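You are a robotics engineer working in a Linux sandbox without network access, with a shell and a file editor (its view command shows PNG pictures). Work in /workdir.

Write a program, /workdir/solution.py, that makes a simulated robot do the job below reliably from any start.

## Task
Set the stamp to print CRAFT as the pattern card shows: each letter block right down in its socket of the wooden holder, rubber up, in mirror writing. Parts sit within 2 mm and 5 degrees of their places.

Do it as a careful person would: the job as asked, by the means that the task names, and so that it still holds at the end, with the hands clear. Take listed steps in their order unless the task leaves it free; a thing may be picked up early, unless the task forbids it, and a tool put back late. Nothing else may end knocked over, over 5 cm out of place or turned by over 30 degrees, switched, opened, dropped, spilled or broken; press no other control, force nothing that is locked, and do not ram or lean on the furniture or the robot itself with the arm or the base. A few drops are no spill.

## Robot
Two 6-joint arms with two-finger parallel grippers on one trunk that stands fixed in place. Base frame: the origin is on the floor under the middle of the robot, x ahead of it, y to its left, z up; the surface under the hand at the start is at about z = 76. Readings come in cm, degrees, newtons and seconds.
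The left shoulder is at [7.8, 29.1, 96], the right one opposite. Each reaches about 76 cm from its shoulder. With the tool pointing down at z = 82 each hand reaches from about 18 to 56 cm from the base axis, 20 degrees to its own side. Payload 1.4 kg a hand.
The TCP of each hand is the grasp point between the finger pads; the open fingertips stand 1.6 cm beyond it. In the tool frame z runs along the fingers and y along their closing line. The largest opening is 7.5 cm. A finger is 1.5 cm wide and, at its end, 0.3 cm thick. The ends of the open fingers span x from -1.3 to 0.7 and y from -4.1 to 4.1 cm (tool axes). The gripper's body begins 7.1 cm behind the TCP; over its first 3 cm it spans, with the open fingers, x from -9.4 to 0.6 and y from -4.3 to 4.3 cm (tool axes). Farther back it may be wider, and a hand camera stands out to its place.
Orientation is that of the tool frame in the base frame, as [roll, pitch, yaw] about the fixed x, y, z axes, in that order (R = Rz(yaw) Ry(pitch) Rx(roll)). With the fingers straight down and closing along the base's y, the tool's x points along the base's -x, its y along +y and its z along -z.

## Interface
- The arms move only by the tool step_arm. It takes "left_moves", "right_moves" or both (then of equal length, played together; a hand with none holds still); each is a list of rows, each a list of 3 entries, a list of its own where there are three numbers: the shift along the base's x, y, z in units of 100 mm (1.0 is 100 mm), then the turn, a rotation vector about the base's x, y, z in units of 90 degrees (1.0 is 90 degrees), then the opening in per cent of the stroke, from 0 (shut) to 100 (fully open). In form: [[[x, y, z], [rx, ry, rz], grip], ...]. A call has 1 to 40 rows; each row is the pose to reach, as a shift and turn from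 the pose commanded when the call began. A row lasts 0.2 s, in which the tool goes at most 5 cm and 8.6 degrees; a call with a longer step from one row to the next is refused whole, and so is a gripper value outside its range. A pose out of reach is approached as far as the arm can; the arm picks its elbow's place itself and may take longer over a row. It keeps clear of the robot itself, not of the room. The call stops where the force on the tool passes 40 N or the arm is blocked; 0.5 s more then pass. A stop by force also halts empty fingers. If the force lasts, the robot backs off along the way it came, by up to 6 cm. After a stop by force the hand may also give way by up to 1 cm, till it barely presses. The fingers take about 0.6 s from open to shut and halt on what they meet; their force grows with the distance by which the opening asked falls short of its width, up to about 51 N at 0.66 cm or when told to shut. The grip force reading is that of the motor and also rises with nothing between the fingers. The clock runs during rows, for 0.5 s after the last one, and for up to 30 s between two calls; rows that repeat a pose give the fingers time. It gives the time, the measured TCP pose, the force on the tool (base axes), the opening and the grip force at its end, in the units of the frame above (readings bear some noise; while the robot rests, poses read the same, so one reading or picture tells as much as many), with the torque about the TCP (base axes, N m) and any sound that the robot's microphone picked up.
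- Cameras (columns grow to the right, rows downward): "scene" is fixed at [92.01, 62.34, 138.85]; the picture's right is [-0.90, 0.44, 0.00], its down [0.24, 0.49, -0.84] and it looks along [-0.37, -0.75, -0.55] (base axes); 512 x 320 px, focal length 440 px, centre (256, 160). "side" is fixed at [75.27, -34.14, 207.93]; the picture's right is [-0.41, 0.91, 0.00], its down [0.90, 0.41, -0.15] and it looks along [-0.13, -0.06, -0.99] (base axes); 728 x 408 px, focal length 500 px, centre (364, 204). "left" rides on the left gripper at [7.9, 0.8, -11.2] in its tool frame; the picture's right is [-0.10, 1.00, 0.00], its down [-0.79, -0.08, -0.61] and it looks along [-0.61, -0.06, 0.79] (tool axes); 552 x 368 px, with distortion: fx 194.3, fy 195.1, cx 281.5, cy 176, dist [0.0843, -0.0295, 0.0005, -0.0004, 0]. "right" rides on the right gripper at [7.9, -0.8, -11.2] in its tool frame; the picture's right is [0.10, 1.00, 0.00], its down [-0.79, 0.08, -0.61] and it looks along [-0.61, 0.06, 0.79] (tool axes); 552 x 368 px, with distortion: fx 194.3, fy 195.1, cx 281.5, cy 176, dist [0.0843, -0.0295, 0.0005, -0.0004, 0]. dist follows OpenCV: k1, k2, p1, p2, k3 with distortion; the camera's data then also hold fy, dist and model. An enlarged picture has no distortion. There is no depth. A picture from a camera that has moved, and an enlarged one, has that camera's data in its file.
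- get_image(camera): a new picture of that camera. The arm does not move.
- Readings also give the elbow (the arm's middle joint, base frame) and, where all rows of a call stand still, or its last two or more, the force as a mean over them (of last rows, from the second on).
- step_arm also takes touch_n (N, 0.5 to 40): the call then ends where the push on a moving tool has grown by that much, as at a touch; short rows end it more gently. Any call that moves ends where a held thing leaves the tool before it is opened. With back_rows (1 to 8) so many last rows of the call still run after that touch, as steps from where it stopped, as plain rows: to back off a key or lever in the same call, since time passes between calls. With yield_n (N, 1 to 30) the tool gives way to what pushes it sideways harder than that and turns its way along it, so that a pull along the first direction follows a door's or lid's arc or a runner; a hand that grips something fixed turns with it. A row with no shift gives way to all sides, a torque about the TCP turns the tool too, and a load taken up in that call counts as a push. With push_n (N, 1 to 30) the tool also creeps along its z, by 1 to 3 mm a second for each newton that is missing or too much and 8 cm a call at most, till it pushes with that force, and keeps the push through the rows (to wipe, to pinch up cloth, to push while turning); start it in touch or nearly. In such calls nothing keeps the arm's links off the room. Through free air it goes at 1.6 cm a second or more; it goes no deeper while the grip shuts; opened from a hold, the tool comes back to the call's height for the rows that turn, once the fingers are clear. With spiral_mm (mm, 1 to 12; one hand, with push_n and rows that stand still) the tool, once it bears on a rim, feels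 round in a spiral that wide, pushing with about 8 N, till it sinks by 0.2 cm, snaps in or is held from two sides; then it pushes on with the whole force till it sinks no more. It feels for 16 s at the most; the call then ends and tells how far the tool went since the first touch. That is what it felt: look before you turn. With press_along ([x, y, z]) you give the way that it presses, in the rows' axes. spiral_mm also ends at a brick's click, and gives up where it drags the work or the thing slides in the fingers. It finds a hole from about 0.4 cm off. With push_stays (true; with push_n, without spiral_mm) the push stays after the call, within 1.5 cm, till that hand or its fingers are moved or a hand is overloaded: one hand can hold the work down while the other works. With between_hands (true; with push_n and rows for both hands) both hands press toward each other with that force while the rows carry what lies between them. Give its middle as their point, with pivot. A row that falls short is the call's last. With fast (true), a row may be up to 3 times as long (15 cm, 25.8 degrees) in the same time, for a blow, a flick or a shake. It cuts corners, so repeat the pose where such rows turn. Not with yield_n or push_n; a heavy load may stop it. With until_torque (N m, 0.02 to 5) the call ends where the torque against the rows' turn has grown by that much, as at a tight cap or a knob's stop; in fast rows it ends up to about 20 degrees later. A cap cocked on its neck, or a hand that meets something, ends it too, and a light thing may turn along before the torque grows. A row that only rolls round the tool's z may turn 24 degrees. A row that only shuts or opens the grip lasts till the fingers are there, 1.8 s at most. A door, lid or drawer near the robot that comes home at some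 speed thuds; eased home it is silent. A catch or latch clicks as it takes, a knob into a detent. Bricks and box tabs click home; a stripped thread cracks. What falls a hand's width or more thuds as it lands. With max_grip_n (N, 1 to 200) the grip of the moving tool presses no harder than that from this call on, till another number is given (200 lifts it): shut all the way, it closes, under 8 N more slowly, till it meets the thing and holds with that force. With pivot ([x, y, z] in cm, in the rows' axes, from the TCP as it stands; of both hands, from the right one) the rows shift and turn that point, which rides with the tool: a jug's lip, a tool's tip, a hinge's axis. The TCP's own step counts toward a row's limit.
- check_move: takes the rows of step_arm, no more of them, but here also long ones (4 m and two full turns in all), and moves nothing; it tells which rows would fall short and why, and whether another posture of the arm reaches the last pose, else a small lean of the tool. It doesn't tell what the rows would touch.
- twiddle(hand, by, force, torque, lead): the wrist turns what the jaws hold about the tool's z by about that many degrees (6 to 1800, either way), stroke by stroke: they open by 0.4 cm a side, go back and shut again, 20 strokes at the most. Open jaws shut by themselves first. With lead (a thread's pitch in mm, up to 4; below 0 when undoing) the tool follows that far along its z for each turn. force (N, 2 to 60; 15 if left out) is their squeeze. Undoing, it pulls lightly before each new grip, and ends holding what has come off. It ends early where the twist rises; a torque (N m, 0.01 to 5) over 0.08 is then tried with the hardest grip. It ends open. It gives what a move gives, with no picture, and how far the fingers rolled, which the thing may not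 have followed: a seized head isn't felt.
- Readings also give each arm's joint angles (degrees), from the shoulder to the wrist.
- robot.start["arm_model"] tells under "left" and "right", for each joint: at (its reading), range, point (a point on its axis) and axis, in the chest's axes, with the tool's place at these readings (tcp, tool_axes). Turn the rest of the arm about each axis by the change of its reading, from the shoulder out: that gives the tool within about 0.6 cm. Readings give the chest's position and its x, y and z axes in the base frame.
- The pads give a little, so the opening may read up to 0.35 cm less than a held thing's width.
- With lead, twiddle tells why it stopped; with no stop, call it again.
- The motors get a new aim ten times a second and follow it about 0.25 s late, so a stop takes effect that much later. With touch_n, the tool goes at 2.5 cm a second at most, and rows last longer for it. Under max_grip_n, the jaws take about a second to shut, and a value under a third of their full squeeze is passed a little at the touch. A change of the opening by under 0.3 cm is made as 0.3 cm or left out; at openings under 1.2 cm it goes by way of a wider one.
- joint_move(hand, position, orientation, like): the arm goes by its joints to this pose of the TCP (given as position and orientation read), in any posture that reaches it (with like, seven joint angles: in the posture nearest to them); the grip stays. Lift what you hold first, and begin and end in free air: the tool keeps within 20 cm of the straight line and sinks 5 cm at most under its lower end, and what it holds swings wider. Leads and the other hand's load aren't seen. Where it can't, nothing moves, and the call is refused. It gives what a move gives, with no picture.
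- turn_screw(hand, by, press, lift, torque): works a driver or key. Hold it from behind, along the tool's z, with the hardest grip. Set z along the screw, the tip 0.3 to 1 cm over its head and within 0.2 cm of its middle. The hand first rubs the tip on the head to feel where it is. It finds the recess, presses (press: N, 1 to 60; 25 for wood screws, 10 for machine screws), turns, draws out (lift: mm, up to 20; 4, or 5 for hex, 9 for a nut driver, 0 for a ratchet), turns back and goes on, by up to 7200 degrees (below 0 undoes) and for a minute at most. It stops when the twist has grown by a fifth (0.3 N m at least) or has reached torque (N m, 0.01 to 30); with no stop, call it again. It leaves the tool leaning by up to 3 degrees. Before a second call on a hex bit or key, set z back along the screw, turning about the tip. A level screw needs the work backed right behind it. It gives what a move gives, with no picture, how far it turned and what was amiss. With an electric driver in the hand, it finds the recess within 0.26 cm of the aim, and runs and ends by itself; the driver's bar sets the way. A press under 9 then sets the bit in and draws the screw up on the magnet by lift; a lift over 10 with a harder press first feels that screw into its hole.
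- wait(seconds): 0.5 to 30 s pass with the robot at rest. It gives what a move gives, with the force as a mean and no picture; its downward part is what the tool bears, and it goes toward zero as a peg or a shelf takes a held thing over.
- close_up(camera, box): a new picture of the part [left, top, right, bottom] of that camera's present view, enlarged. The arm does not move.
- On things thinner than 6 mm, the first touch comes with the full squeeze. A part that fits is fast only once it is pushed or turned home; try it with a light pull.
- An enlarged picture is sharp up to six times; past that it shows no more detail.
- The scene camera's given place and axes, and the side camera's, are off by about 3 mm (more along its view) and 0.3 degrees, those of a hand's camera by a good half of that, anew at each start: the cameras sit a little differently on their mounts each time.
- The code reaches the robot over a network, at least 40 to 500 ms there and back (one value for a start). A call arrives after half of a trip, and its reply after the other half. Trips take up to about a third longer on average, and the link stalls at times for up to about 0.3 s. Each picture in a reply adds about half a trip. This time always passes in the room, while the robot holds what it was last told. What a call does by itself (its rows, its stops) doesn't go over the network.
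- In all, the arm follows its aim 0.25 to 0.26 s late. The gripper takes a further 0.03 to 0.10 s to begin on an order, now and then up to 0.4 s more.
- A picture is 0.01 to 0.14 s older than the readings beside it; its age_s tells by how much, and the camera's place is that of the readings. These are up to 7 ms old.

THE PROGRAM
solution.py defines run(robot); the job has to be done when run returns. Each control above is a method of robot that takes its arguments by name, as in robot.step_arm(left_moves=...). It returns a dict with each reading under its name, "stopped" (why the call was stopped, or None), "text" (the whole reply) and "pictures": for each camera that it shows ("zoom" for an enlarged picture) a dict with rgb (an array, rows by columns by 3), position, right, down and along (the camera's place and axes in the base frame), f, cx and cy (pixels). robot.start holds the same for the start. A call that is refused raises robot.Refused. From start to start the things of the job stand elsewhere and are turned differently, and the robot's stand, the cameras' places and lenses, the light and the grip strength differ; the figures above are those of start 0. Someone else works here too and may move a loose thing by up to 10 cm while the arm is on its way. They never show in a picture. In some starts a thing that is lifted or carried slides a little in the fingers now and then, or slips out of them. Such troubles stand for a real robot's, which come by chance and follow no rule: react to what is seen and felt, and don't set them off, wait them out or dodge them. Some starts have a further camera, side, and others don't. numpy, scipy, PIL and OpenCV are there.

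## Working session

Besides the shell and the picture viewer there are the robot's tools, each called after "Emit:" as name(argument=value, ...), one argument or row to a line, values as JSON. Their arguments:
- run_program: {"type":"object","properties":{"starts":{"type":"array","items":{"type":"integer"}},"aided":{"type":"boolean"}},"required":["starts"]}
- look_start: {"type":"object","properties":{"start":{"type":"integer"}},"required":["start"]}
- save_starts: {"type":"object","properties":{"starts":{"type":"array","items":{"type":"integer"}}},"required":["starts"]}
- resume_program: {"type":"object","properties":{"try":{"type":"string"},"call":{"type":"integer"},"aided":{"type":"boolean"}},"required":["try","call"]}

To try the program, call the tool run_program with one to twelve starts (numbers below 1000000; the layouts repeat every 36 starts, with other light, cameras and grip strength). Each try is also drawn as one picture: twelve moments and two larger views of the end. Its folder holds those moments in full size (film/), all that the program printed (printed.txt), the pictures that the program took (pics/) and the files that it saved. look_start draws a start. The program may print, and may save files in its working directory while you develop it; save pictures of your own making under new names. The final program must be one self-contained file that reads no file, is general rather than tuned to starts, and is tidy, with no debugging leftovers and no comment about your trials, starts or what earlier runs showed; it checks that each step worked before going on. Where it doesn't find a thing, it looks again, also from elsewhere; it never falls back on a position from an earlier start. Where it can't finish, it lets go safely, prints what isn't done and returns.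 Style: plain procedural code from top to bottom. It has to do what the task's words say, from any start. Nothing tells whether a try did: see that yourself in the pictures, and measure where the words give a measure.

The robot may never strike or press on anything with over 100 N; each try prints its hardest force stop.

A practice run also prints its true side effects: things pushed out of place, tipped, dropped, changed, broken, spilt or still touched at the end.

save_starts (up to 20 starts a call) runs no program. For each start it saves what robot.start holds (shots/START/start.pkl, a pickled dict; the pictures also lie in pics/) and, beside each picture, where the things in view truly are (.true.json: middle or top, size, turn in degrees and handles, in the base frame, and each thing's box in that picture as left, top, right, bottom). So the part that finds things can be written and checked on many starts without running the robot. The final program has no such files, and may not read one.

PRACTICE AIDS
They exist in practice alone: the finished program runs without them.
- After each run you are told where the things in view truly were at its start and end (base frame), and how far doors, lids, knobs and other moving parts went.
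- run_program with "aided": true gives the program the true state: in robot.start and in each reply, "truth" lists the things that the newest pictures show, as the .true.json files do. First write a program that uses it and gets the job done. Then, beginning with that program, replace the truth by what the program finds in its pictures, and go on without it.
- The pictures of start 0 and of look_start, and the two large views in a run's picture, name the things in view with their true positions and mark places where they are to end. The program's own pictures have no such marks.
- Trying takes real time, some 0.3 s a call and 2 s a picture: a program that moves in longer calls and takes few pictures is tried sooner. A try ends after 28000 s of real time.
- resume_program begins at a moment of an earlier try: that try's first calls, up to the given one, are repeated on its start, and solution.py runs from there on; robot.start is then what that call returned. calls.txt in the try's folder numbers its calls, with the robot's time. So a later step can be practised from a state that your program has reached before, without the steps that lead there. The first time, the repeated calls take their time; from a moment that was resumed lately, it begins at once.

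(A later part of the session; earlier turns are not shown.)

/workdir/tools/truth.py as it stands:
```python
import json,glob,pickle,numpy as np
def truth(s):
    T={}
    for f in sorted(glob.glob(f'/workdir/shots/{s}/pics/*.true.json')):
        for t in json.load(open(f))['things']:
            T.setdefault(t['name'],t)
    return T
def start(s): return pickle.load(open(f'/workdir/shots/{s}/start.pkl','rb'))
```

View /workdir/out/s0_right.png

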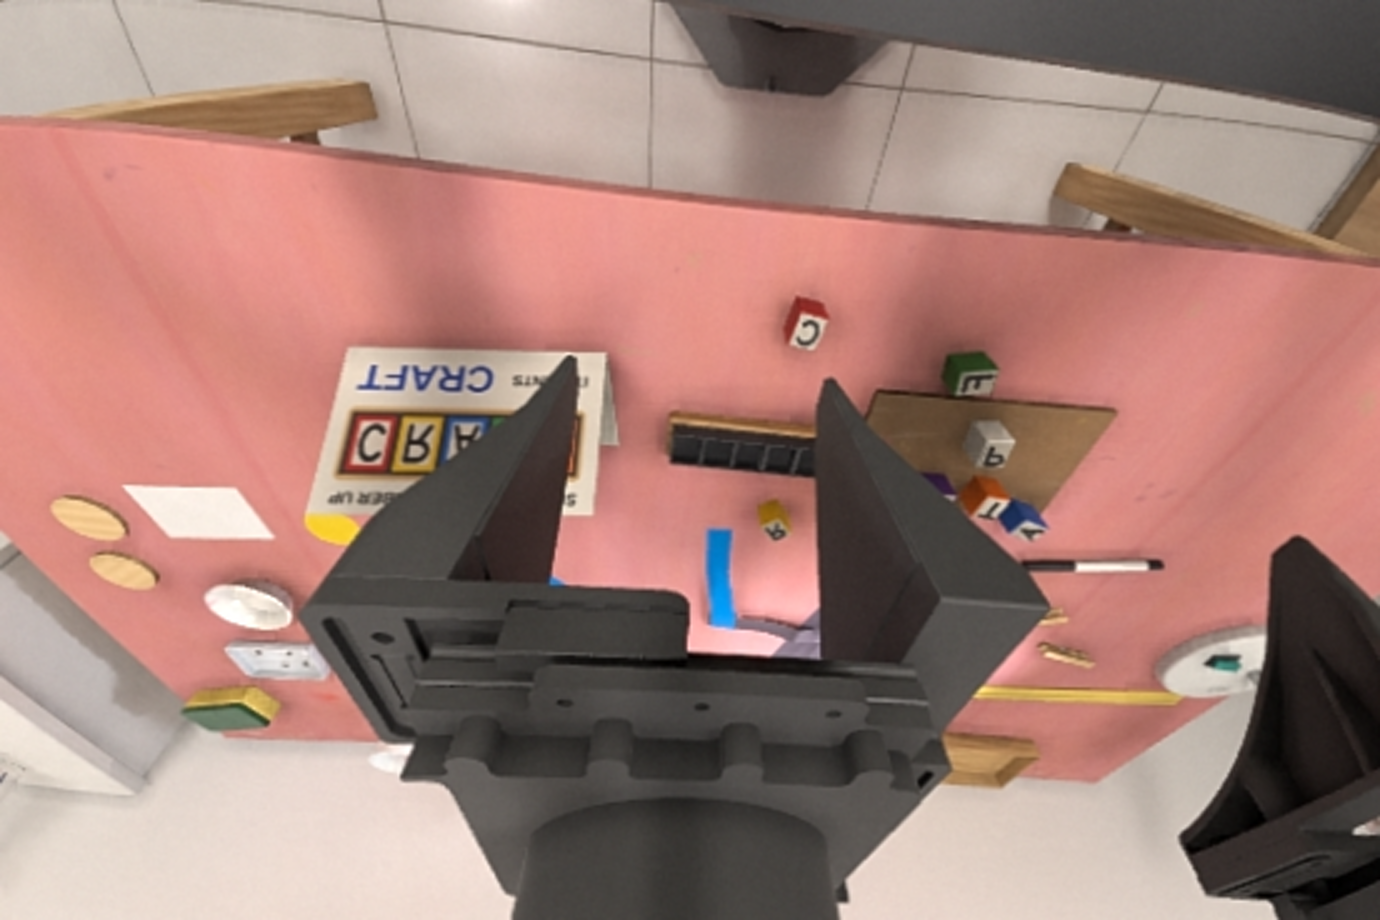

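View /workdir/out/s0_side.png

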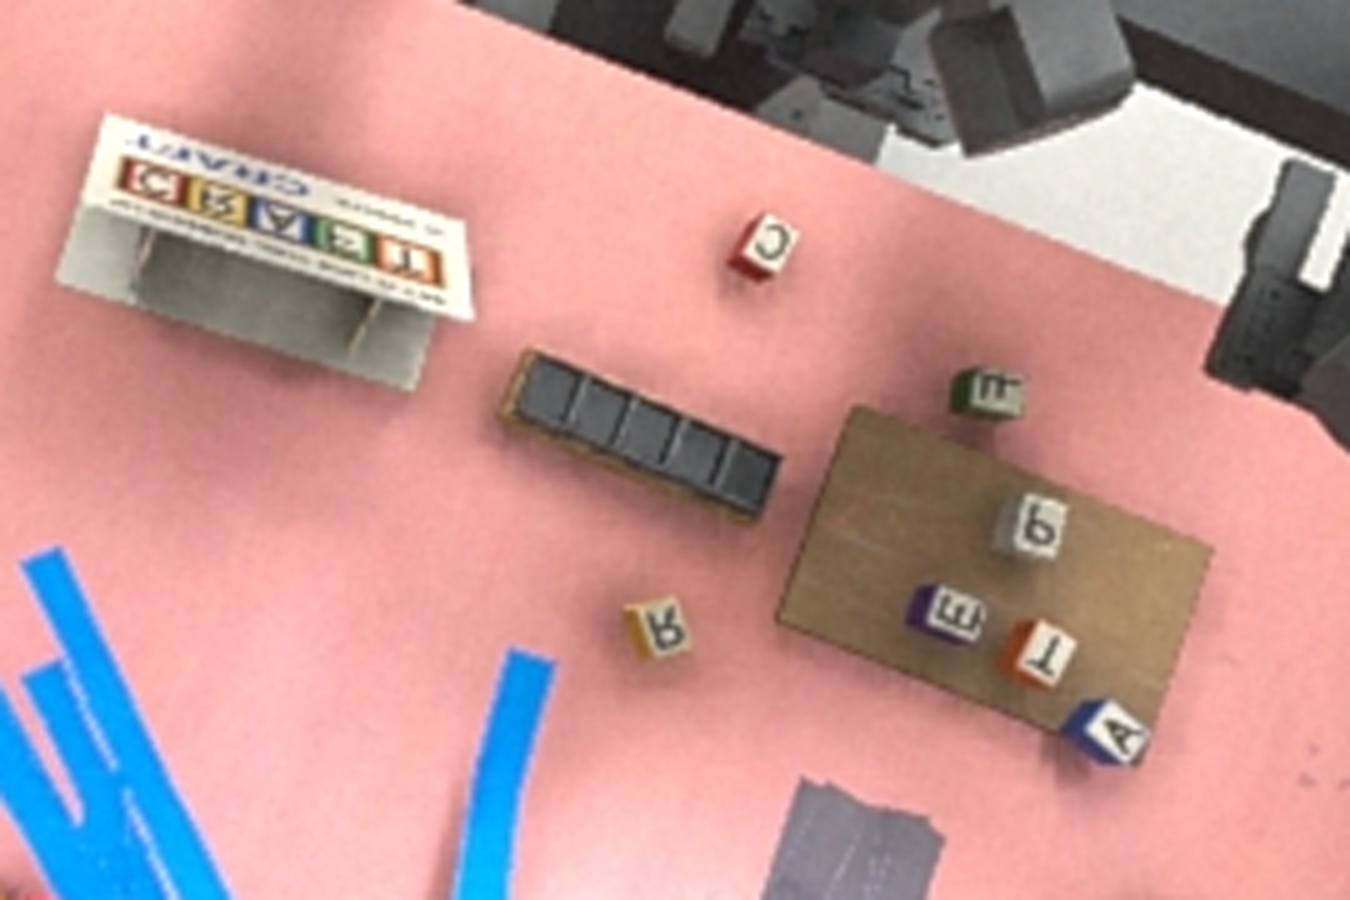

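```bash
cd /workdir; python3 - <<'E'
import sys; sys.path.insert(0,'tools')
from truth import *
import cv2
for k in range(3):
    tiles=[]
    for s in range(k*12,k*12+12):
        d=start(s)
        im=d['pictures']['right']['rgb'][:,:,::-1].copy()
        cv2.putText(im,str(s),(5,25),0,0.9,(0,0,255),2)
        tiles.append(im)
    cv2.imwrite(f'out/right_{k}.png',np.vstack([np.hstack(tiles[i*3:i*3+3]) for i in range(4)]))
    tiles=[]
    for s in range(k*12,k*12+12):
        d=start(s)
        im=d['pictures']['side']['rgb'][:,:,::-1].copy()
        print(s,im.shape,d['pictures']['side']['position'],d['pictures']['side']['f'])
        im=cv2.resize(im,(600,336))
        cv2.putText(im,str(s),(5,25),0,0.9,(0,0,255),2)
        tiles.append(im)
    cv2.imwrite(f'out/side_{k}.png',np.vstack([np.hstack(tiles[i*3:i*3+3]) for i in range(4)]))
E
```

```text
0 (408, 728, 3) [ 75.27 -34.14 207.93] 499.5
1 (408, 728, 3) [ 101.64 -153.43  134.21] 455.9
2 (408, 728, 3) [ 71.61 -31.86 219.3 ] 461.8
3 (408, 728, 3) [-80.87 -83.36 186.3 ] 560.5
4 (408, 728, 3) [-45.97 -89.57 180.68] 497.8
5 (408, 728, 3) [ -64.3  -135.06  135.63] 560.5
6 (408, 728, 3) [106.49 -37.29 217.92] 507.2
7 (408, 728, 3) [ 92.19  56.55 150.47] 537.2
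8 (408, 728, 3) [ 32.77 -29.51 222.3 ] 448.6
9 (408, 728, 3) [ 63.2    9.96 215.97] 406.6
10 (408, 728, 3) [-43.92 -75.65 158.45] 541.7
11 (408, 728, 3) [ 97.98 -34.48 219.2 ] 511.5
12 (408, 728, 3) [ 88.76 -46.09 222.59] 529.0
13 (408, 728, 3) [ 34.22  96.22 233.54] 560.5
14 (408, 728, 3) [ 79.16  -4.2  217.1 ] 448.0
15 (408, 728, 3) [101.22 -44.41 219.11] 482.8
16 (408, 728, 3) [ -46.38 -106.75  140.96] 452.1
17 (408, 728, 3) [111.5  -29.58 211.51] 515.1
18 (408, 728, 3) [ -88.01 -126.02  130.48] 560.5
19 (408, 728, 3) [ 40.88 -73.66 214.77] 560.5
20 (408, 728, 3) [ 68.88 -29.93 213.75] 457.0
21 (408, 728, 3) [ 63.54 -36.24 223.79] 453.3
22 (408, 728, 3) [ -66.8  -111.81  185.69] 560.5
23 (408, 728, 3) [ 97.99 113.88 138.11] 560.5
24 (408, 728, 3) [-60.65 -92.73 205.24] 560.5
25 (408, 728, 3) [-88.07 -44.38 185.64] 560.5
26 (408, 728, 3) [ 79.67  82.58 137.26] 560.5
27 (408, 728, 3) [ 70.12 -26.13 208.27] 373.1
28 (408, 728, 3) [-72.46 -84.4  122.97] 560.5
29 (408, 728, 3) [ -51.09 -114.77  122.39] 467.6
30 (408, 728, 3) [ 73.49  79.81 134.68] 560.5
31 (408, 728, 3) [ 36.78  72.43 166.11] 461.8
32 (408, 728, 3) [ -46.9  -134.24  168.81] 560.5
33 (408, 728, 3) [  80.11 -137.98  162.57] 348.1
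34 (408, 728, 3) [ 70.68 -15.16 223.19] 488.9
35 (408, 728, 3) [107.12  94.45 178.05] 560.5
```

View /workdir/out/right_0.png

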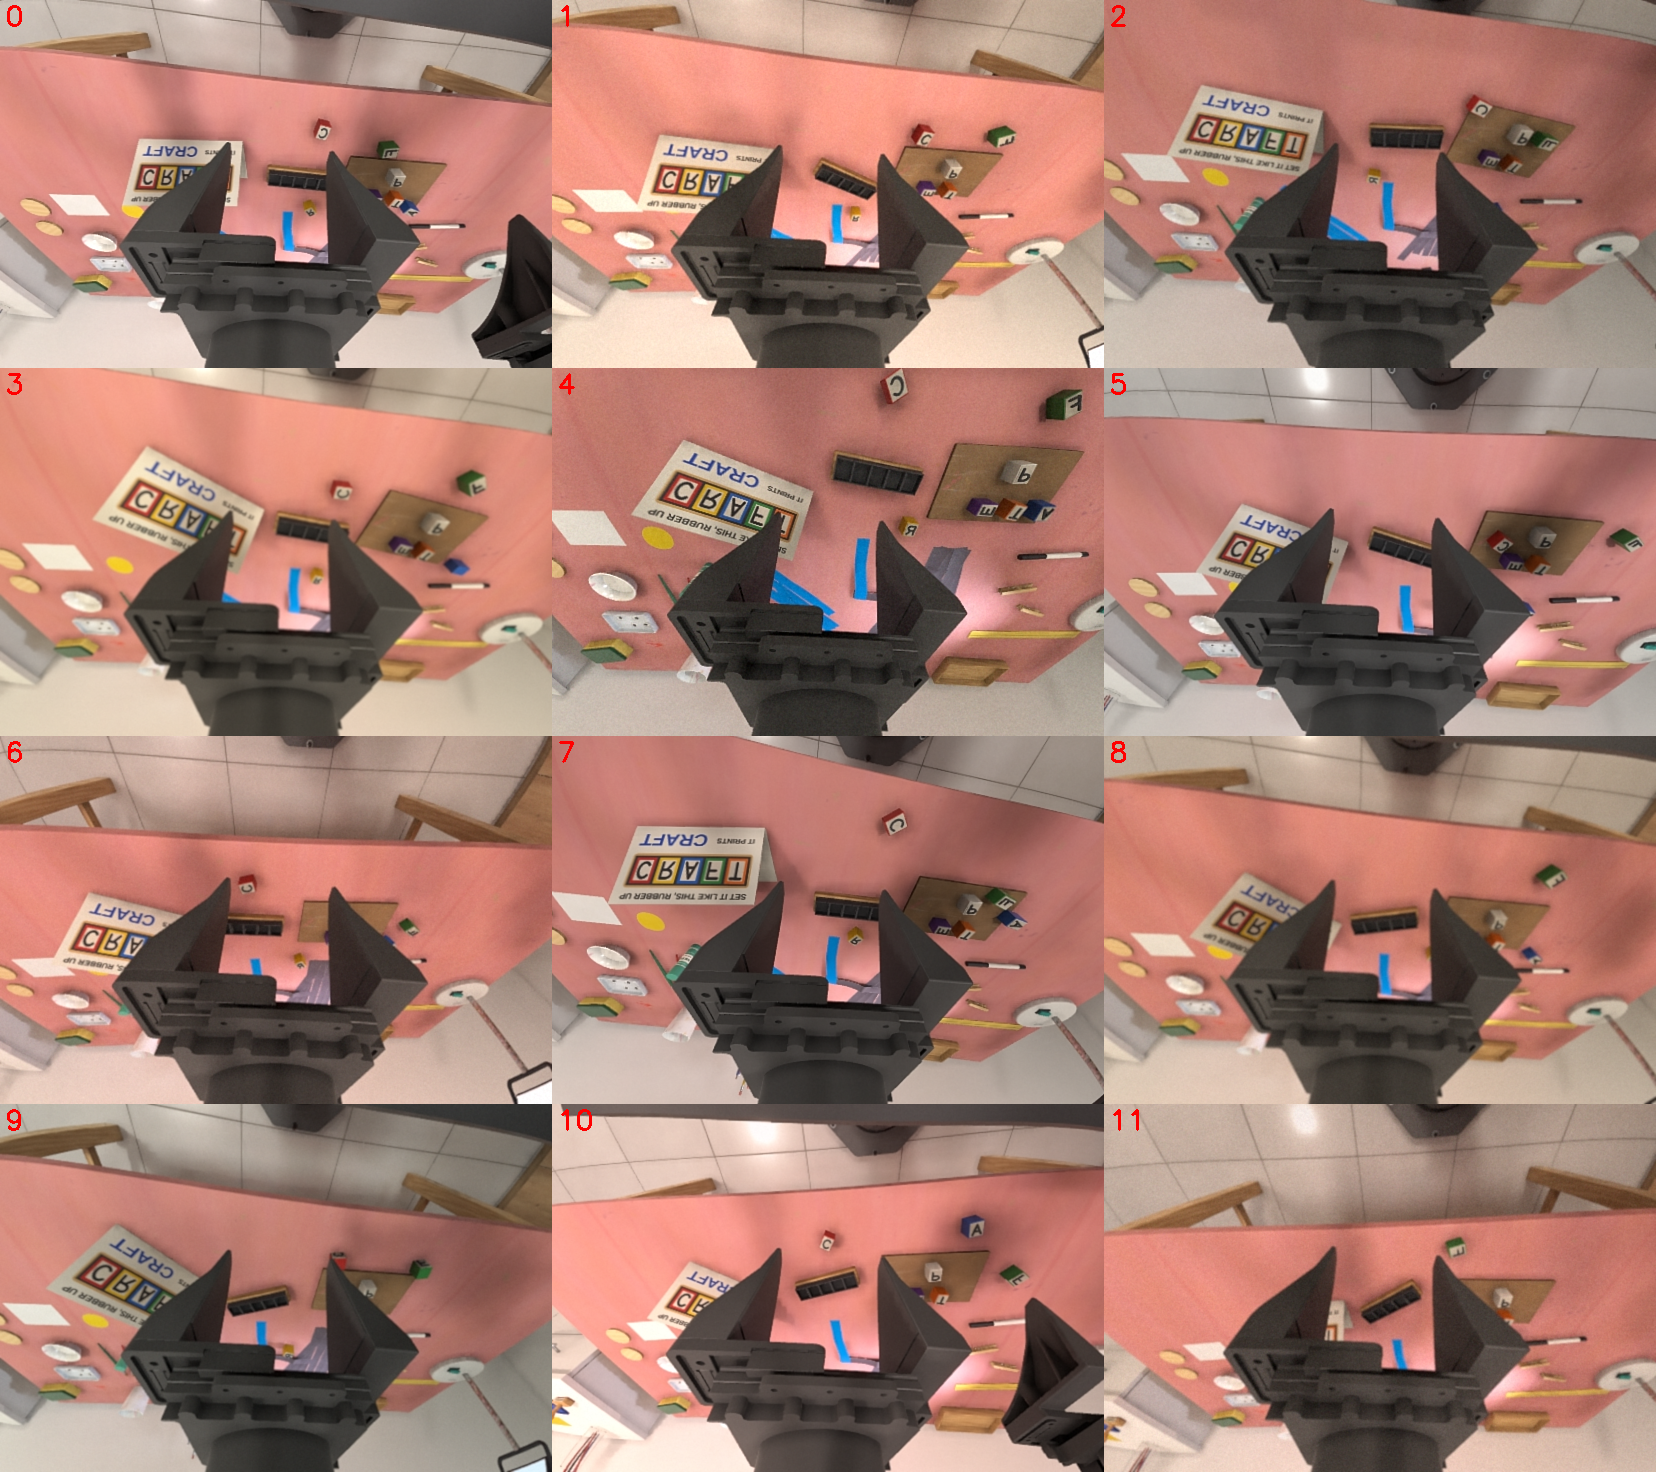

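View /workdir/out/side_1.png

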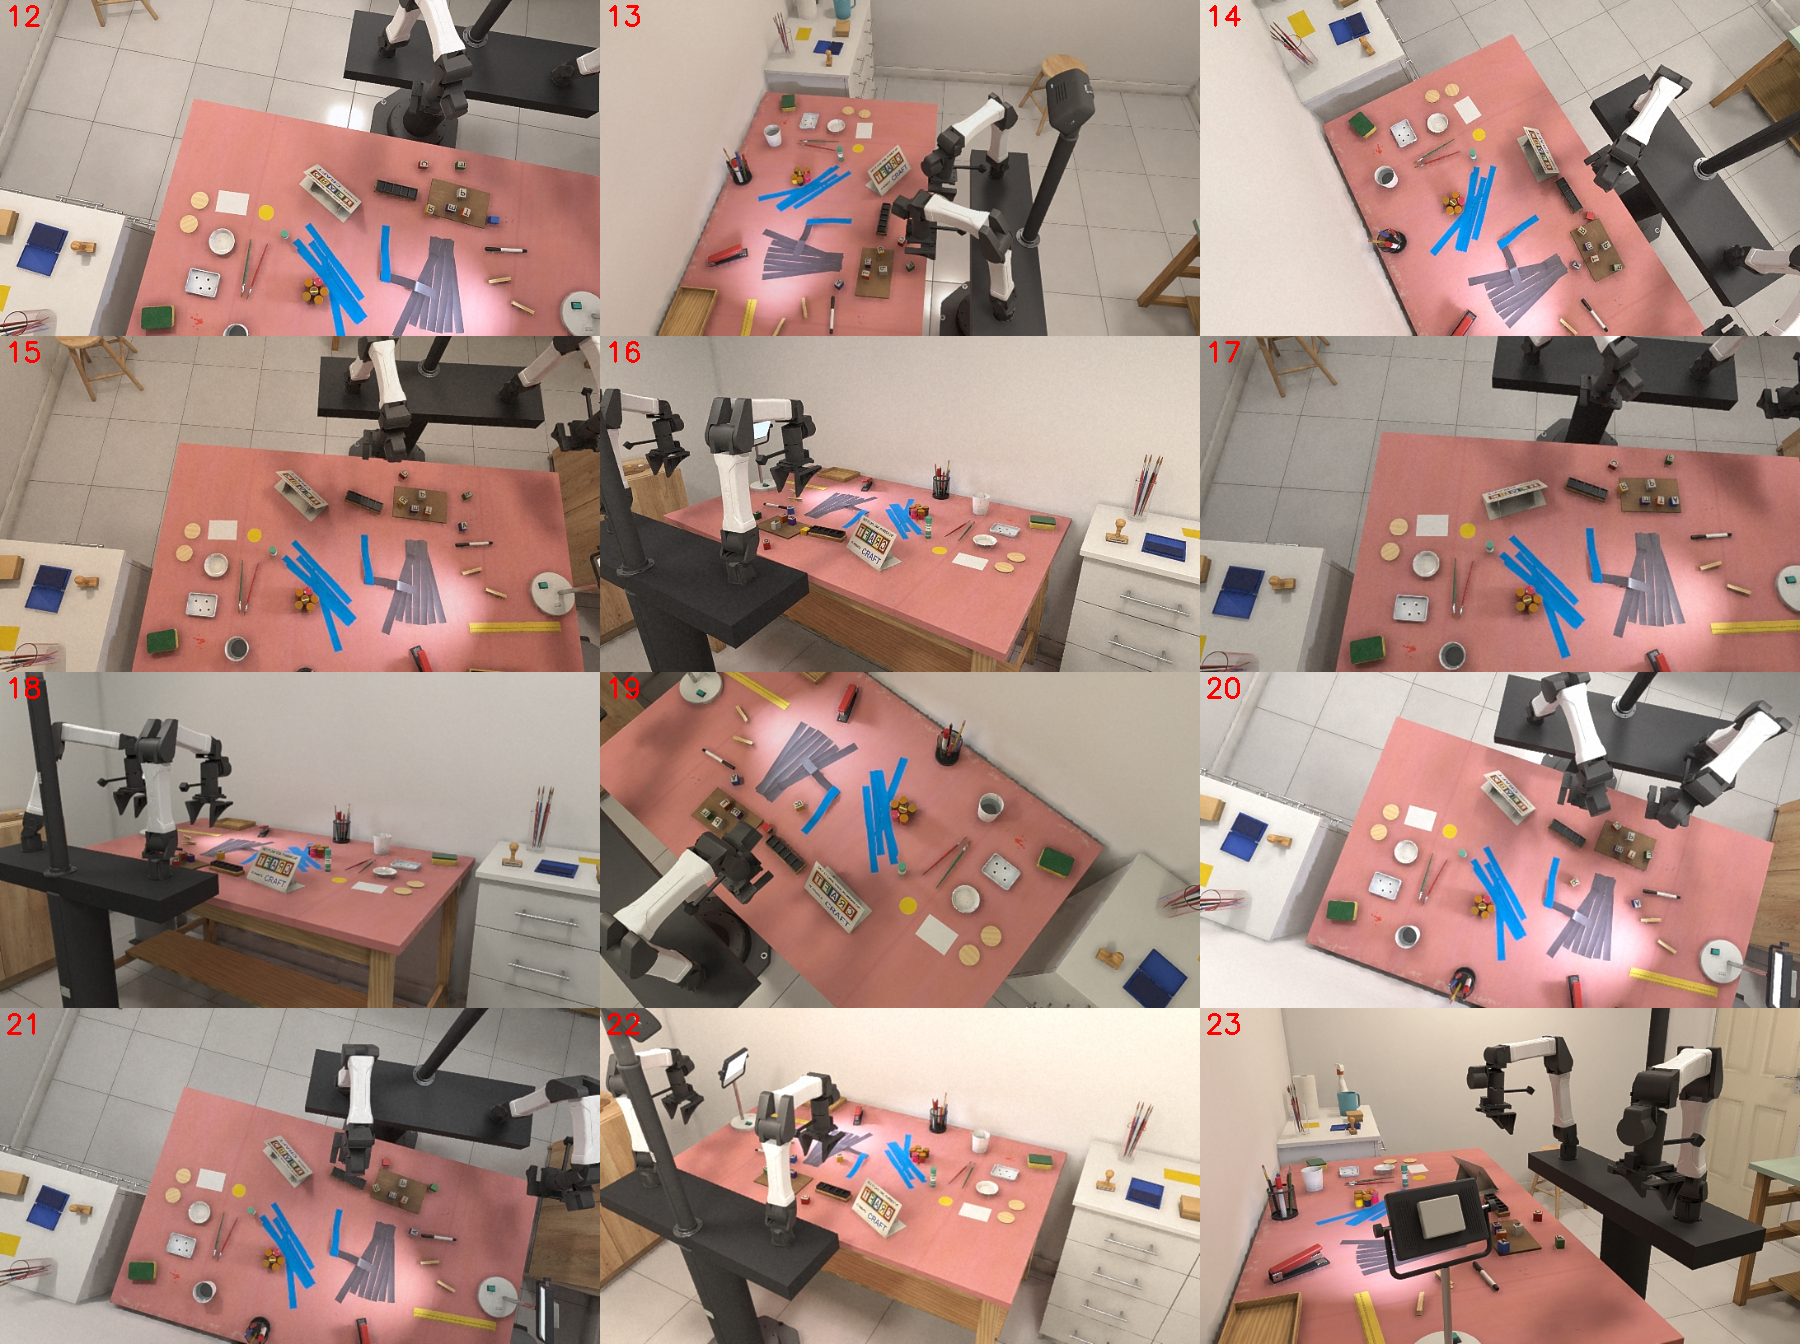

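```bash
cd /workdir; python3 - <<'E'
import sys; sys.path.insert(0,'tools')
from truth import *
L=np.array([6,30]);R=np.array([6,-30])
rows=[]
for s in range(36):
    T=truth(s)
    h=T['stamp holder'];c=np.array(h['centre'][:2]);a=np.radians(h['yaw']);u=np.array([np.cos(a),np.sin(a)])
    so=[f"{np.linalg.norm(c+k*2.8*u-R):.0f}/{np.linalg.norm(c+k*2.8*u-L):.0f}" for k in(2,-2)]
    o=[]
    for n in ['red','yellow','blue','green','orange']:
        t=T[n+' letter block'];p=np.array(t['centre'][:2])
        o.append(f"{n[0]} {np.linalg.norm(p-R):.0f}/{np.linalg.norm(p-L):.0f}"+('*' if t['tilt'] else ' '))
        rows.append((min(np.linalg.norm(p-R),np.linalg.norm(p-L)),s,n,t['tilt']))
    print(s,so,' '.join(o))
rows.sort(reverse=True)
print([(round(a,1),b,c,d) for a,b,c,d in rows[:30]])
E
cat > solution.py <<'E'
import numpy as np, pickle, time
from scipy.spatial.transform import Rotation as Rot
LOG=[]
def pose(r,h):
    return np.array(r[h+'_position']),Rot.from_euler('xyz',r[h+'_orientation'],degrees=True).as_matrix()
def down(yaw,tilt=0):
    return (Rot.from_euler('z',yaw,degrees=True)*Rot.from_euler('y',180-tilt,degrees=True)).as_matrix()
def run(robot):
    st={'r':robot.start}
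    cmd={h:pose(robot.start,h) for h in('left','right')}
    def go(h,p,R,g=100,**k):
        p0,R0=cmd[h]
        d=np.array(p)-p0; w=Rot.from_matrix(R@R0.T).as_rotvec(degrees=True)
        n=int(max(np.linalg.norm(d)/3,np.linalg.norm(w)/6,1))+1
        rows=[[list(d*i/n/10),list(w*i/n/90),g] for i in range(1,n+1)]
        t=time.time()
        r=robot.step_arm(**{h+'_moves':rows},**k)
        cmd[h]=(np.array(p,float),R)
        print('GO',h,p,round(time.time()-t,2),list(r['pictures']),r['stopped']); print(r['text'])
        LOG.append(('go',h,p,R,r))
        return r
    def snap(h,box=None):
        t=time.time()
        r=robot.get_image(camera=h) if box is None else robot.close_up(camera=h,box=box)
        print('SNAP',round(time.time()-t,2),{c:{a:(b if a!='rgb' else b.shape) for a,b in p.items()} for c,p in r['pictures'].items()}, list(r))
        LOG.append(('snap',h,box,r))
    go('left',[30,35,100],down(0))
    go('right',[44,-4,90],down(0))
    snap('right')
    snap('right',[200,60,380,180])
    go('right',[44,-4,84],down(0))
    snap('right',[180,60,380,200])
    snap('right',[235,100,327,161])
    go('right',[50,-4,84],down(0,15))
    snap('right',[140,0,420,200])
    go('right',[44,-4,86],down(90))
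    snap('right',[140,0,420,200])
    go('right',[33,-2,83],down(0))
    snap('right',[235,100,327,161])
    snap('right',[180,60,380,200])
    go('right',[33,-2,90],down(0),0)
    snap('right',[235,130,327,191])
    snap('right')
    go('right',[38,-26,95],down(0),100)
    snap('right',[180,60,380,200])
    print(robot.check_move(right_moves=[[[4,0,-1.5],[0,0,0],100]])['text'])
    pickle.dump(LOG,open('log.pkl','wb'))
E
```

```text
0 ['43/55', '49/47'] r 38/41  y 56/56  b 68/43  g 51/34  o 63/42 
1 ['42/69', '49/65'] r 40/50  y 58/73  b 73/66  g 49/40  o 56/53 
2 ['35/58', '40/49'] r 39/40  y 45/64  b 67/53  g 53/35  o 54/41 
3 ['41/64', '46/57'] r 37/52  y 57/68  b 68/50* g 50/37  o 58/50 
4 ['30/63', '35/54'] r 23/53  y 44/58  b 53/42  g 40/34  o 50/45 
5 ['40/61', '47/55'] r 50/44  y 65/65  b 73/56  g 66/34  o 60/44 
6 ['47/70', '50/62'] r 38/60  y 64/68  b 68/52* g 66/46  o 61/54 
7 ['44/57', '50/50'] r 36/40  y 55/58  b 66/37  g 60/34  o 63/42 
8 ['43/59', '47/49'] r 53/46  y 60/54  b 74/47  g 57/28  o 63/44 
9 ['50/64', '50/54'] r 48/40* y 72/71  b 81/61  g 62/32* o 64/45 
10 ['41/63', '42/53'] r 32/52  y 54/53* b 48/30  g 62/34  o 56/43 
11 ['50/69', '46/58'] r 50/51  y 61/60* b 72/56  g 40/46  o 62/51 
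12 ['47/72', '50/64'] r 41/55  y 57/64  b 68/54* g 47/45  o 62/57 
13 ['47/63', '52/56'] r 48/47  y 57/50  b 77/58  g 53/37  o 67/50 
14 ['37/64', '41/55'] r 41/49* y 48/51  b 60/53  g 57/38  o 56/46 
15 ['43/73', '48/67'] r 39/51  y 48/59  b 67/55  g 60/42  o 56/56 
16 ['45/73', '45/64'] r 34/47  y 45/60* b 65/59  g 62/46  o 55/53 
17 ['48/61', '56/57'] r 48/45  y 57/51  b 71/48  g 61/32  o 68/50 
18 ['36/72', '38/63'] r 37/48  y 51/66  b 44/33  g 56/39  o 47/51 
19 ['41/68', '44/59'] r 47/57* y 58/68  b 62/50  g 50/39  o 53/45 
20 ['38/57', '47/52'] r 48/39  y 60/64  b 75/58  g 64/40  o 60/43 
21 ['32/65', '37/58'] r 33/45* y 41/54  b 62/55  g 53/36* o 49/48 
22 ['36/68', '37/59'] r 30/53  y 58/69  b 58/52  g 50/40  o 49/45 
23 ['36/64', '40/55'] r 38/43  y 51/63  b 62/50  g 53/34  o 56/50 
24 ['36/61', '42/53'] r 35/40  y 50/58  b 64/39  g 45/30  o 55/42 
25 ['30/61', '34/52'] r 40/46  y 41/54  b 64/50  g 32/39  o 50/40 
26 ['46/74', '42/63'] r 36/51  y 60/73  b 59/57* g 51/42  o 53/53 
27 ['47/73', '50/65'] r 40/59  y 65/72  b 61/50  g 38/49  o 59/55 
28 ['36/60', '41/51'] r 47/59  y 53/62  b 68/44  g 48/32  o 57/45 
29 ['41/67', '46/61'] r 41/39  y 50/57  b 66/48  g 56/36* o 55/48 
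30 ['34/69', '39/61'] r 27/59  y 47/63  b 48/42  g 30/44  o 45/45 
31 ['50/70', '49/60'] r 40/57  y 66/72  b 69/47  g 46/43  o 61/53 
32 ['39/62', '43/53'] r 43/44* y 50/50  b 72/56  g 62/35  o 58/46 
33 ['39/65', '41/55'] r 32/50  y 48/62  b 61/43* g 46/36  o 55/47 
34 ['45/71', '50/64'] r 44/38  y 45/54  b 68/50  g 56/42  o 56/51 
35 ['43/76', '46/69'] r 34/51  y 57/72  b 63/63  g 50/36  o 53/56 
[(np.float64(70.7), 9, 'yellow', 0), (np.float64(66.3), 31, 'yellow', 0), (np.float64(65.6), 1, 'blue', 0), (np.float64(65.0), 5, 'yellow', 0), (np.float64(64.9), 27, 'yellow', 0), (np.float64(64.2), 6, 'yellow', 0), (np.float64(63.0), 35, 'blue', 0), (np.float64(61.0), 9, 'blue', 0), (np.float64(60.4), 20, 'yellow', 0), (np.float64(60.0), 11, 'yellow', 17), (np.float64(59.9), 26, 'yellow', 0), (np.float64(58.7), 16, 'blue', 0), (np.float64(58.4), 22, 'yellow', 0), (np.float64(58.3), 13, 'blue', 0), (np.float64(58.0), 20, 'blue', 0), (np.float64(57.8), 1, 'yellow', 0), (np.float64(57.8), 19, 'yellow', 0), (np.float64(57.4), 26, 'blue', 90), (np.float64(57.1), 12, 'orange', 0), (np.float64(56.7), 12, 'yellow', 0), (np.float64(56.6), 3, 'yellow', 0), (np.float64(56.5), 35, 'yellow', 0), (np.float64(56.4), 11, 'blue', 0), (np.float64(56.2), 32, 'blue', 0), (np.float64(55.9), 5, 'blue', 0), (np.float64(55.6), 15, 'orange', 0), (np.float64(55.6), 0, 'yellow', 0), (np.float64(55.4), 27, 'orange', 0), (np.float64(54.8), 21, 'blue', 0), (np.float64(54.7), 7, 'yellow', 0)]
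```

Emit:
run_program(
  starts=[0],
  aided=true,
)

```text
start 0: the program ran to its end; ended at 21 s after 20 calls; force stops 0; side effects: none; picture: runs/004_start0/film.png
truly, at the start (base frame, cm): stamp holder middle [44.1, -3.9, 77.5], turned -89.0 degrees; red letter block middle [32.1, -1.8, 77.5], turned 83.0 degrees; yellow letter block middle [53.2, 0.6, 77.5], turned -49.0 degrees; blue letter block middle [48.7, 23.3, 78.3], turned 163.0 degrees; green letter block middle [34.6, 11.9, 77.5], turned -167.0 degrees; orange letter block middle [46.5, 18.6, 78.3], turned -96.0 degrees; white letter block middle [40.5, 16.0, 78.3], turned -82.0 degrees; letter board middle [43.5, 16.1, 76.4], turned -88.0 degrees; purple letter block middle [46.5, 13.7, 78.3], turned 2.0 degrees; stamp pattern card middle [43.1, -26.0, 81.5], turned -83.0 degrees; pen cap middle [56.6, 30.6, 76.6], turned -169.0 degrees; felt pen middle [55.6, 35.9, 76.6], turned -169.0 degrees
truly, at the end (base frame, cm): stamp holder middle [44.1, -3.9, 77.5], turned -89.0 degrees; red letter block middle [32.1, -1.8, 77.5], turned 83.0 degrees; yellow letter block middle [53.2, 0.6, 77.5], turned -49.0 degrees; blue letter block middle [48.7, 23.3, 78.3], turned 163.0 degrees; green letter block middle [34.6, 11.9, 77.5], turned -167.0 degrees; orange letter block middle [46.5, 18.6, 78.3], turned -96.0 degrees; stamp pattern card middle [43.1, -26.0, 81.5], turned -83.0 degrees; white letter block middle [40.5, 16.0, 78.3], turned -82.0 degrees; letter board middle [43.5, 16.1, 76.4], turned -88.0 degrees; glue cap middle [68.3, -36.5, 83.4], turned -88.0 degrees; purple letter block middle [46.5, 13.7, 78.3], turned 2.0 degrees; felt pen middle [55.6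, 35.9, 76.6], turned -169.0 degrees; glue stick middle [68.3, -36.5, 80.3], turned -88.0 degrees; paper circle middle [62.1, -44.8, 76.0], its own corners [[60.1, -42.9, 76.0], [60.3, -46.7, 76.0], [64.1, -46.6, 76.0], [63.9, -42.8, 76.0]], 100% lying open; pen cap middle [56.6, 30.6, 76.6], turned -169.0 degrees; glue stick knob middle [68.3, -36.5, 76.6], turned to -0.0 degrees (shut 0.0, open 360.0)
truly, parts that move: peg's sprung half turns from 0 (shut) to 14 (open) degrees: -0 at the start, -0 to -0 on the way, -0 at the end; glue stick knob turns from 0 (shut) to 360 (open) degrees: -0 at the start, -0 to -0 on the way, -0 at the end
.6, 0.1, -179.9]
right_ft_force: [0.5, -1.5, -2.5]
right_wrist_torque: [0.0, -0.11, 0.05]
right_opening: 0.0
right_grip_force: 34.7
right_joint angles: [41.2, 36.0, 0.0, 78.7, 65.5, 90.3, 41.1]
right_elbow: [19.19, -18.51, 117.41]
right joints allow a turn about the tool's z of: [70.0, -170.0]
chest position: [-0.01, -0.01, 96.0]
chest axes: [[1.0, 0.0, 0.0], [0.0, 1.0, 0.0], [0.0, 0.0, 1.0]]
SNAP 0.44 {'zoom': {'position': array([ 25.44,  -3.18, 100.04]), 'right': array([-0.0986,  0.995 , -0.0156]), 'down': array([0.7928, 0.0881, 0.603 ]), 'along': array([ 0.6014,  0.0471, -0.7976]), 'f': 1171.2, 'cx': 278.7, 'cy': 278.5, 'age_s': 0.032, 'rgb': (372, 552, 3)}} ['stopped', 'text', '6.03 times; it has an f, cx and cy of its own', 'truth', 'pictures']
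SNAP 0.43 {'right': {'position': array([ 25.34,  -3.25, 100.13]), 'right': array([-0.0986,  0.9949, -0.0203]), 'down': array([0.7964, 0.0912, 0.5978]), 'along': array([ 0.5966,  0.0428, -0.8014]), 'f': 194.3, 'cx': 281.5, 'cy': 176.0, 'fy': 195.1, 'dist': array([ 0.0843, -0.0295,  0.0005, -0.0004,  0.    ]), 'model': 'radial', 'age_s': 0.038, 'rgb': (368, 552, 3)}} ['stopped', 'text', 'taken', 'truth', 'pictures']
GO right [38, -26, 95] 1.43 [] None
time: 20.6
left_position: [29.86, 34.96, 100.08]
left_orientation: [179.9, -0.1, -179.7]
left_ft_force: [-1.4, -2.1, -0.3]
left_wrist_torque: [-0.01, 0.07, 0.12]
left_opening: 7.49
left_grip_force: 0.0
left_joint angles: [-9.9, 3.4, 0.0, 96.4, 80.3, 90.1, -9.7]
left_elbow: [9.5, 30.6, 122.4]
right_position: [37.66, -25.81, 93.99]
right_orientation: [-179.1, -1.3, 178.5]
right_ft_force: [-1.2, -0.2, -3.2]
right_wrist_torque: [-0.03, -0.07, -0.07]
right_opening: 7.46
right_grip_force: 0.0
right_joint angles: [6.8, 21.7, 0.0, 88.0, 71.7, 90.7, 8.3]
right_elbow: [17.7, -28.6, 120.51]
right joints allow a turn about the tool's z of: [110.0, -130.0]
chest position: [-0.01, -0.01, 96.0]
chest axes: [[1.0, 0.0, 0.0], [0.0, 1.0, 0.0], [0.0, 0.0, 1.0]]
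SNAP 0.41 {'zoom': {'position': array([ 30.08, -26.51, 105.52]), 'right': array([-0.0831,  0.9964, -0.0125]), 'down': array([0.8021, 0.0744, 0.5927]), 'along': array([ 0.5915,  0.0392, -0.8053]), 'f': 529.5, 'cx': 279.6, 'cy': 307.1, 'age_s': 0.041, 'rgb': (372, 552, 3)}} ['stopped', 'text', '2.73 times; it has an f, cx and cy of its own', 'truth', 'pictures']
right hand would fall short: row 1 (row 1: joint 4 at its end (1 is at the shoulder); short by 28.5 cm and 0.0 degrees; no clear posture reaches the last pose from here)
```

```bash
cd /workdir; ls runs/004_start0 runs/004_start0/pics; cat runs/004_start0/calls.txt | cut -c1-150; python3 - <<'E'
import pickle,numpy as np,cv2
L=pickle.load(open('runs/004_start0/log.pkl','rb'))
ims=[]
for e in L:
    if e[0]=='go':
        r=e[-1];h=e[1];print('go',h,e[2],r[h+'_position'],r[h+'_orientation'],r[h+'_ft_force'],r['time'])
    else:
        r=e[-1];p=list(r['pictures'].values())[0];print('snap',e[2],p['rgb'].shape,p['f'],p['cx'],p['cy'],p['position'],p['along'],r['text'][:200])
        ims.append(cv2.resize(p['rgb'][:,:,::-1],(552,372)))
ims+= [np.zeros_like(ims[0])]*(12-len(ims))
cv2.imwrite('out/a.png',np.vstack([np.hstack(ims[i*3:i*3+3]) for i in range(4)]))
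E
```

```text
runs/004_start0:
calls.txt
film
film.png
log.pkl
pics
printed.txt
solution.py

runs/004_start0/pics:
000_left.json
000_left.png
000_right.json
000_right.png
000_scene.json
000_scene.png
000_side.json
000_side.png
003_right.json
003_right.png
004_zoom.json
004_zoom.png
007_zoom.json
007_zoom.png
008_zoom.json
008_zoom.png
010_zoom.json
010_zoom.png
013_zoom.json
013_zoom.png
015_zoom.json
015_zoom.png
016_zoom.json
016_zoom.png
019_zoom.json
019_zoom.png
020_right.json
020_right.png
022_zoom.json
022_zoom.png
1 2.0 s step_arm
2 4.3 s step_arm
3 4.4 s get_image
4 4.7 s close_up
5 6.0 s step_arm
6 6.2 s close_up
7 6.4 s close_up
8 7.8 s step_arm
9 7.9 s close_up
10 11.9 s step_arm
11 12.0 s close_up
12 15.9 s step_arm
13 16.0 s close_up
14 16.3 s close_up
15 17.6 s step_arm
16 17.8 s close_up
17 18.0 s get_image
18 20.6 s step_arm
19 20.7 s close_up
20 21.0 s check_move
go left [30, 35, 100] [29.82, 34.75, 100.08] [180.0, -0.2, -178.4] [-1.8, -0.6, 0.6] 2.0
go right [44, -4, 90] [44.49, -3.38, 90.02] [178.5, 1.6, 179.5] [-8.0, -3.4, -3.5] 4.3
snap None (368, 552, 3) 194.3 281.5 176.0 [ 36.25  -4.59 101.27] [ 0.6216  0.0683 -0.7805] taken
snap [200, 60, 380, 180] (372, 552, 3) 605.6 250.5 355.5 [ 36.15  -4.66 101.48] [ 0.6158  0.0657 -0.7851] 3.12 times; it has an f, cx and cy of its own
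go right [44, -4, 84] [43.16, -4.22, 82.96] [-178.7, -2.9, 179.7] [11.4, 9.5, -1.4] 6.0
snap [180, 60, 380, 200] (372, 552, 3) 529.5 279.6 307.1 [36.07 -4.67 94.48] [ 0.581   0.0456 -0.8126] 2.73 times; it has an f, cx and cy of its own
snap [235, 100, 327, 161] (372, 552, 3) 1171.2 278.7 456.1 [36.14 -4.64 94.52] [ 0.5874  0.0496 -0.8078] 6.03 times; it has an f, cx and cy of its own
go right [50, -4, 84] [48.99, -3.85, 82.81] [-179.9, 11.7, 179.9] [11.7, 8.2, -0.4] 7.8
snap [140, 0, 420, 200] (372, 552, 3) 377.7 278.3 325.8 [39.29 -4.59 92.02] [ 0.7698  0.0556 -0.6359] 1.94 times; it has an f, cx and cy of its own
go right [44, -4, 86] [44.5, -4.24, 84.92] [-179.8, -0.7, -92.4] [9.8, 7.3, 0.2] 11.9
snap [140, 0, 420, 200] (372, 552, 3) 377.7 278.3 325.8 [ 45.14 -11.93  96.3 ] [-0.0448  0.5997 -0.799 ] 1.94 times; it has an f, cx and cy of its own
go right [33, -2, 83] [33.03, -2.78, 82.24] [-178.5, -1.3, -178.8] [7.2, 4.7, -0.6] 15.9
snap [235, 100, 327, 161] (372, 552, 3) 1171.2 278.7 456.1 [25.51 -3.22 93.65] [ 0.596   0.0457 -0.8016] 6.03 times; it has an f, cx and cy of its own
snap [180, 60, 380, 200] (372, 552, 3) 529.5 279.6 307.1 [25.49 -3.14 93.6 ] [ 0.5974  0.0433 -0.8008] 2.73 times; it has an f, cx and cy of its own
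go right [33, -2, 90] [33.41, -2.29, 88.58] [-179.6, 0.1, -179.9] [0.5, -1.5, -2.5] 17.6
snap [235, 130, 327, 191] (372, 552, 3) 1171.2 278.7 278.5 [ 25.44  -3.18 100.04] [ 0.6014  0.0471 -0.7976] 6.03 times; it has an f, cx and cy of its own
snap None (368, 552, 3) 194.3 281.5 176.0 [ 25.34  -3.25 100.13] [ 0.5966  0.0428 -0.8014] taken
go right [38, -26, 95] [37.66, -25.81, 93.99] [-179.1, -1.3, 178.5] [-1.2, -0.2, -3.2] 20.6
snap [180, 60, 380, 200] (372, 552, 3) 529.5 279.6 307.1 [ 30.08 -26.51 105.52] [ 0.5915  0.0392 -0.8053] 2.73 times; it has an f, cx and cy of its own
```

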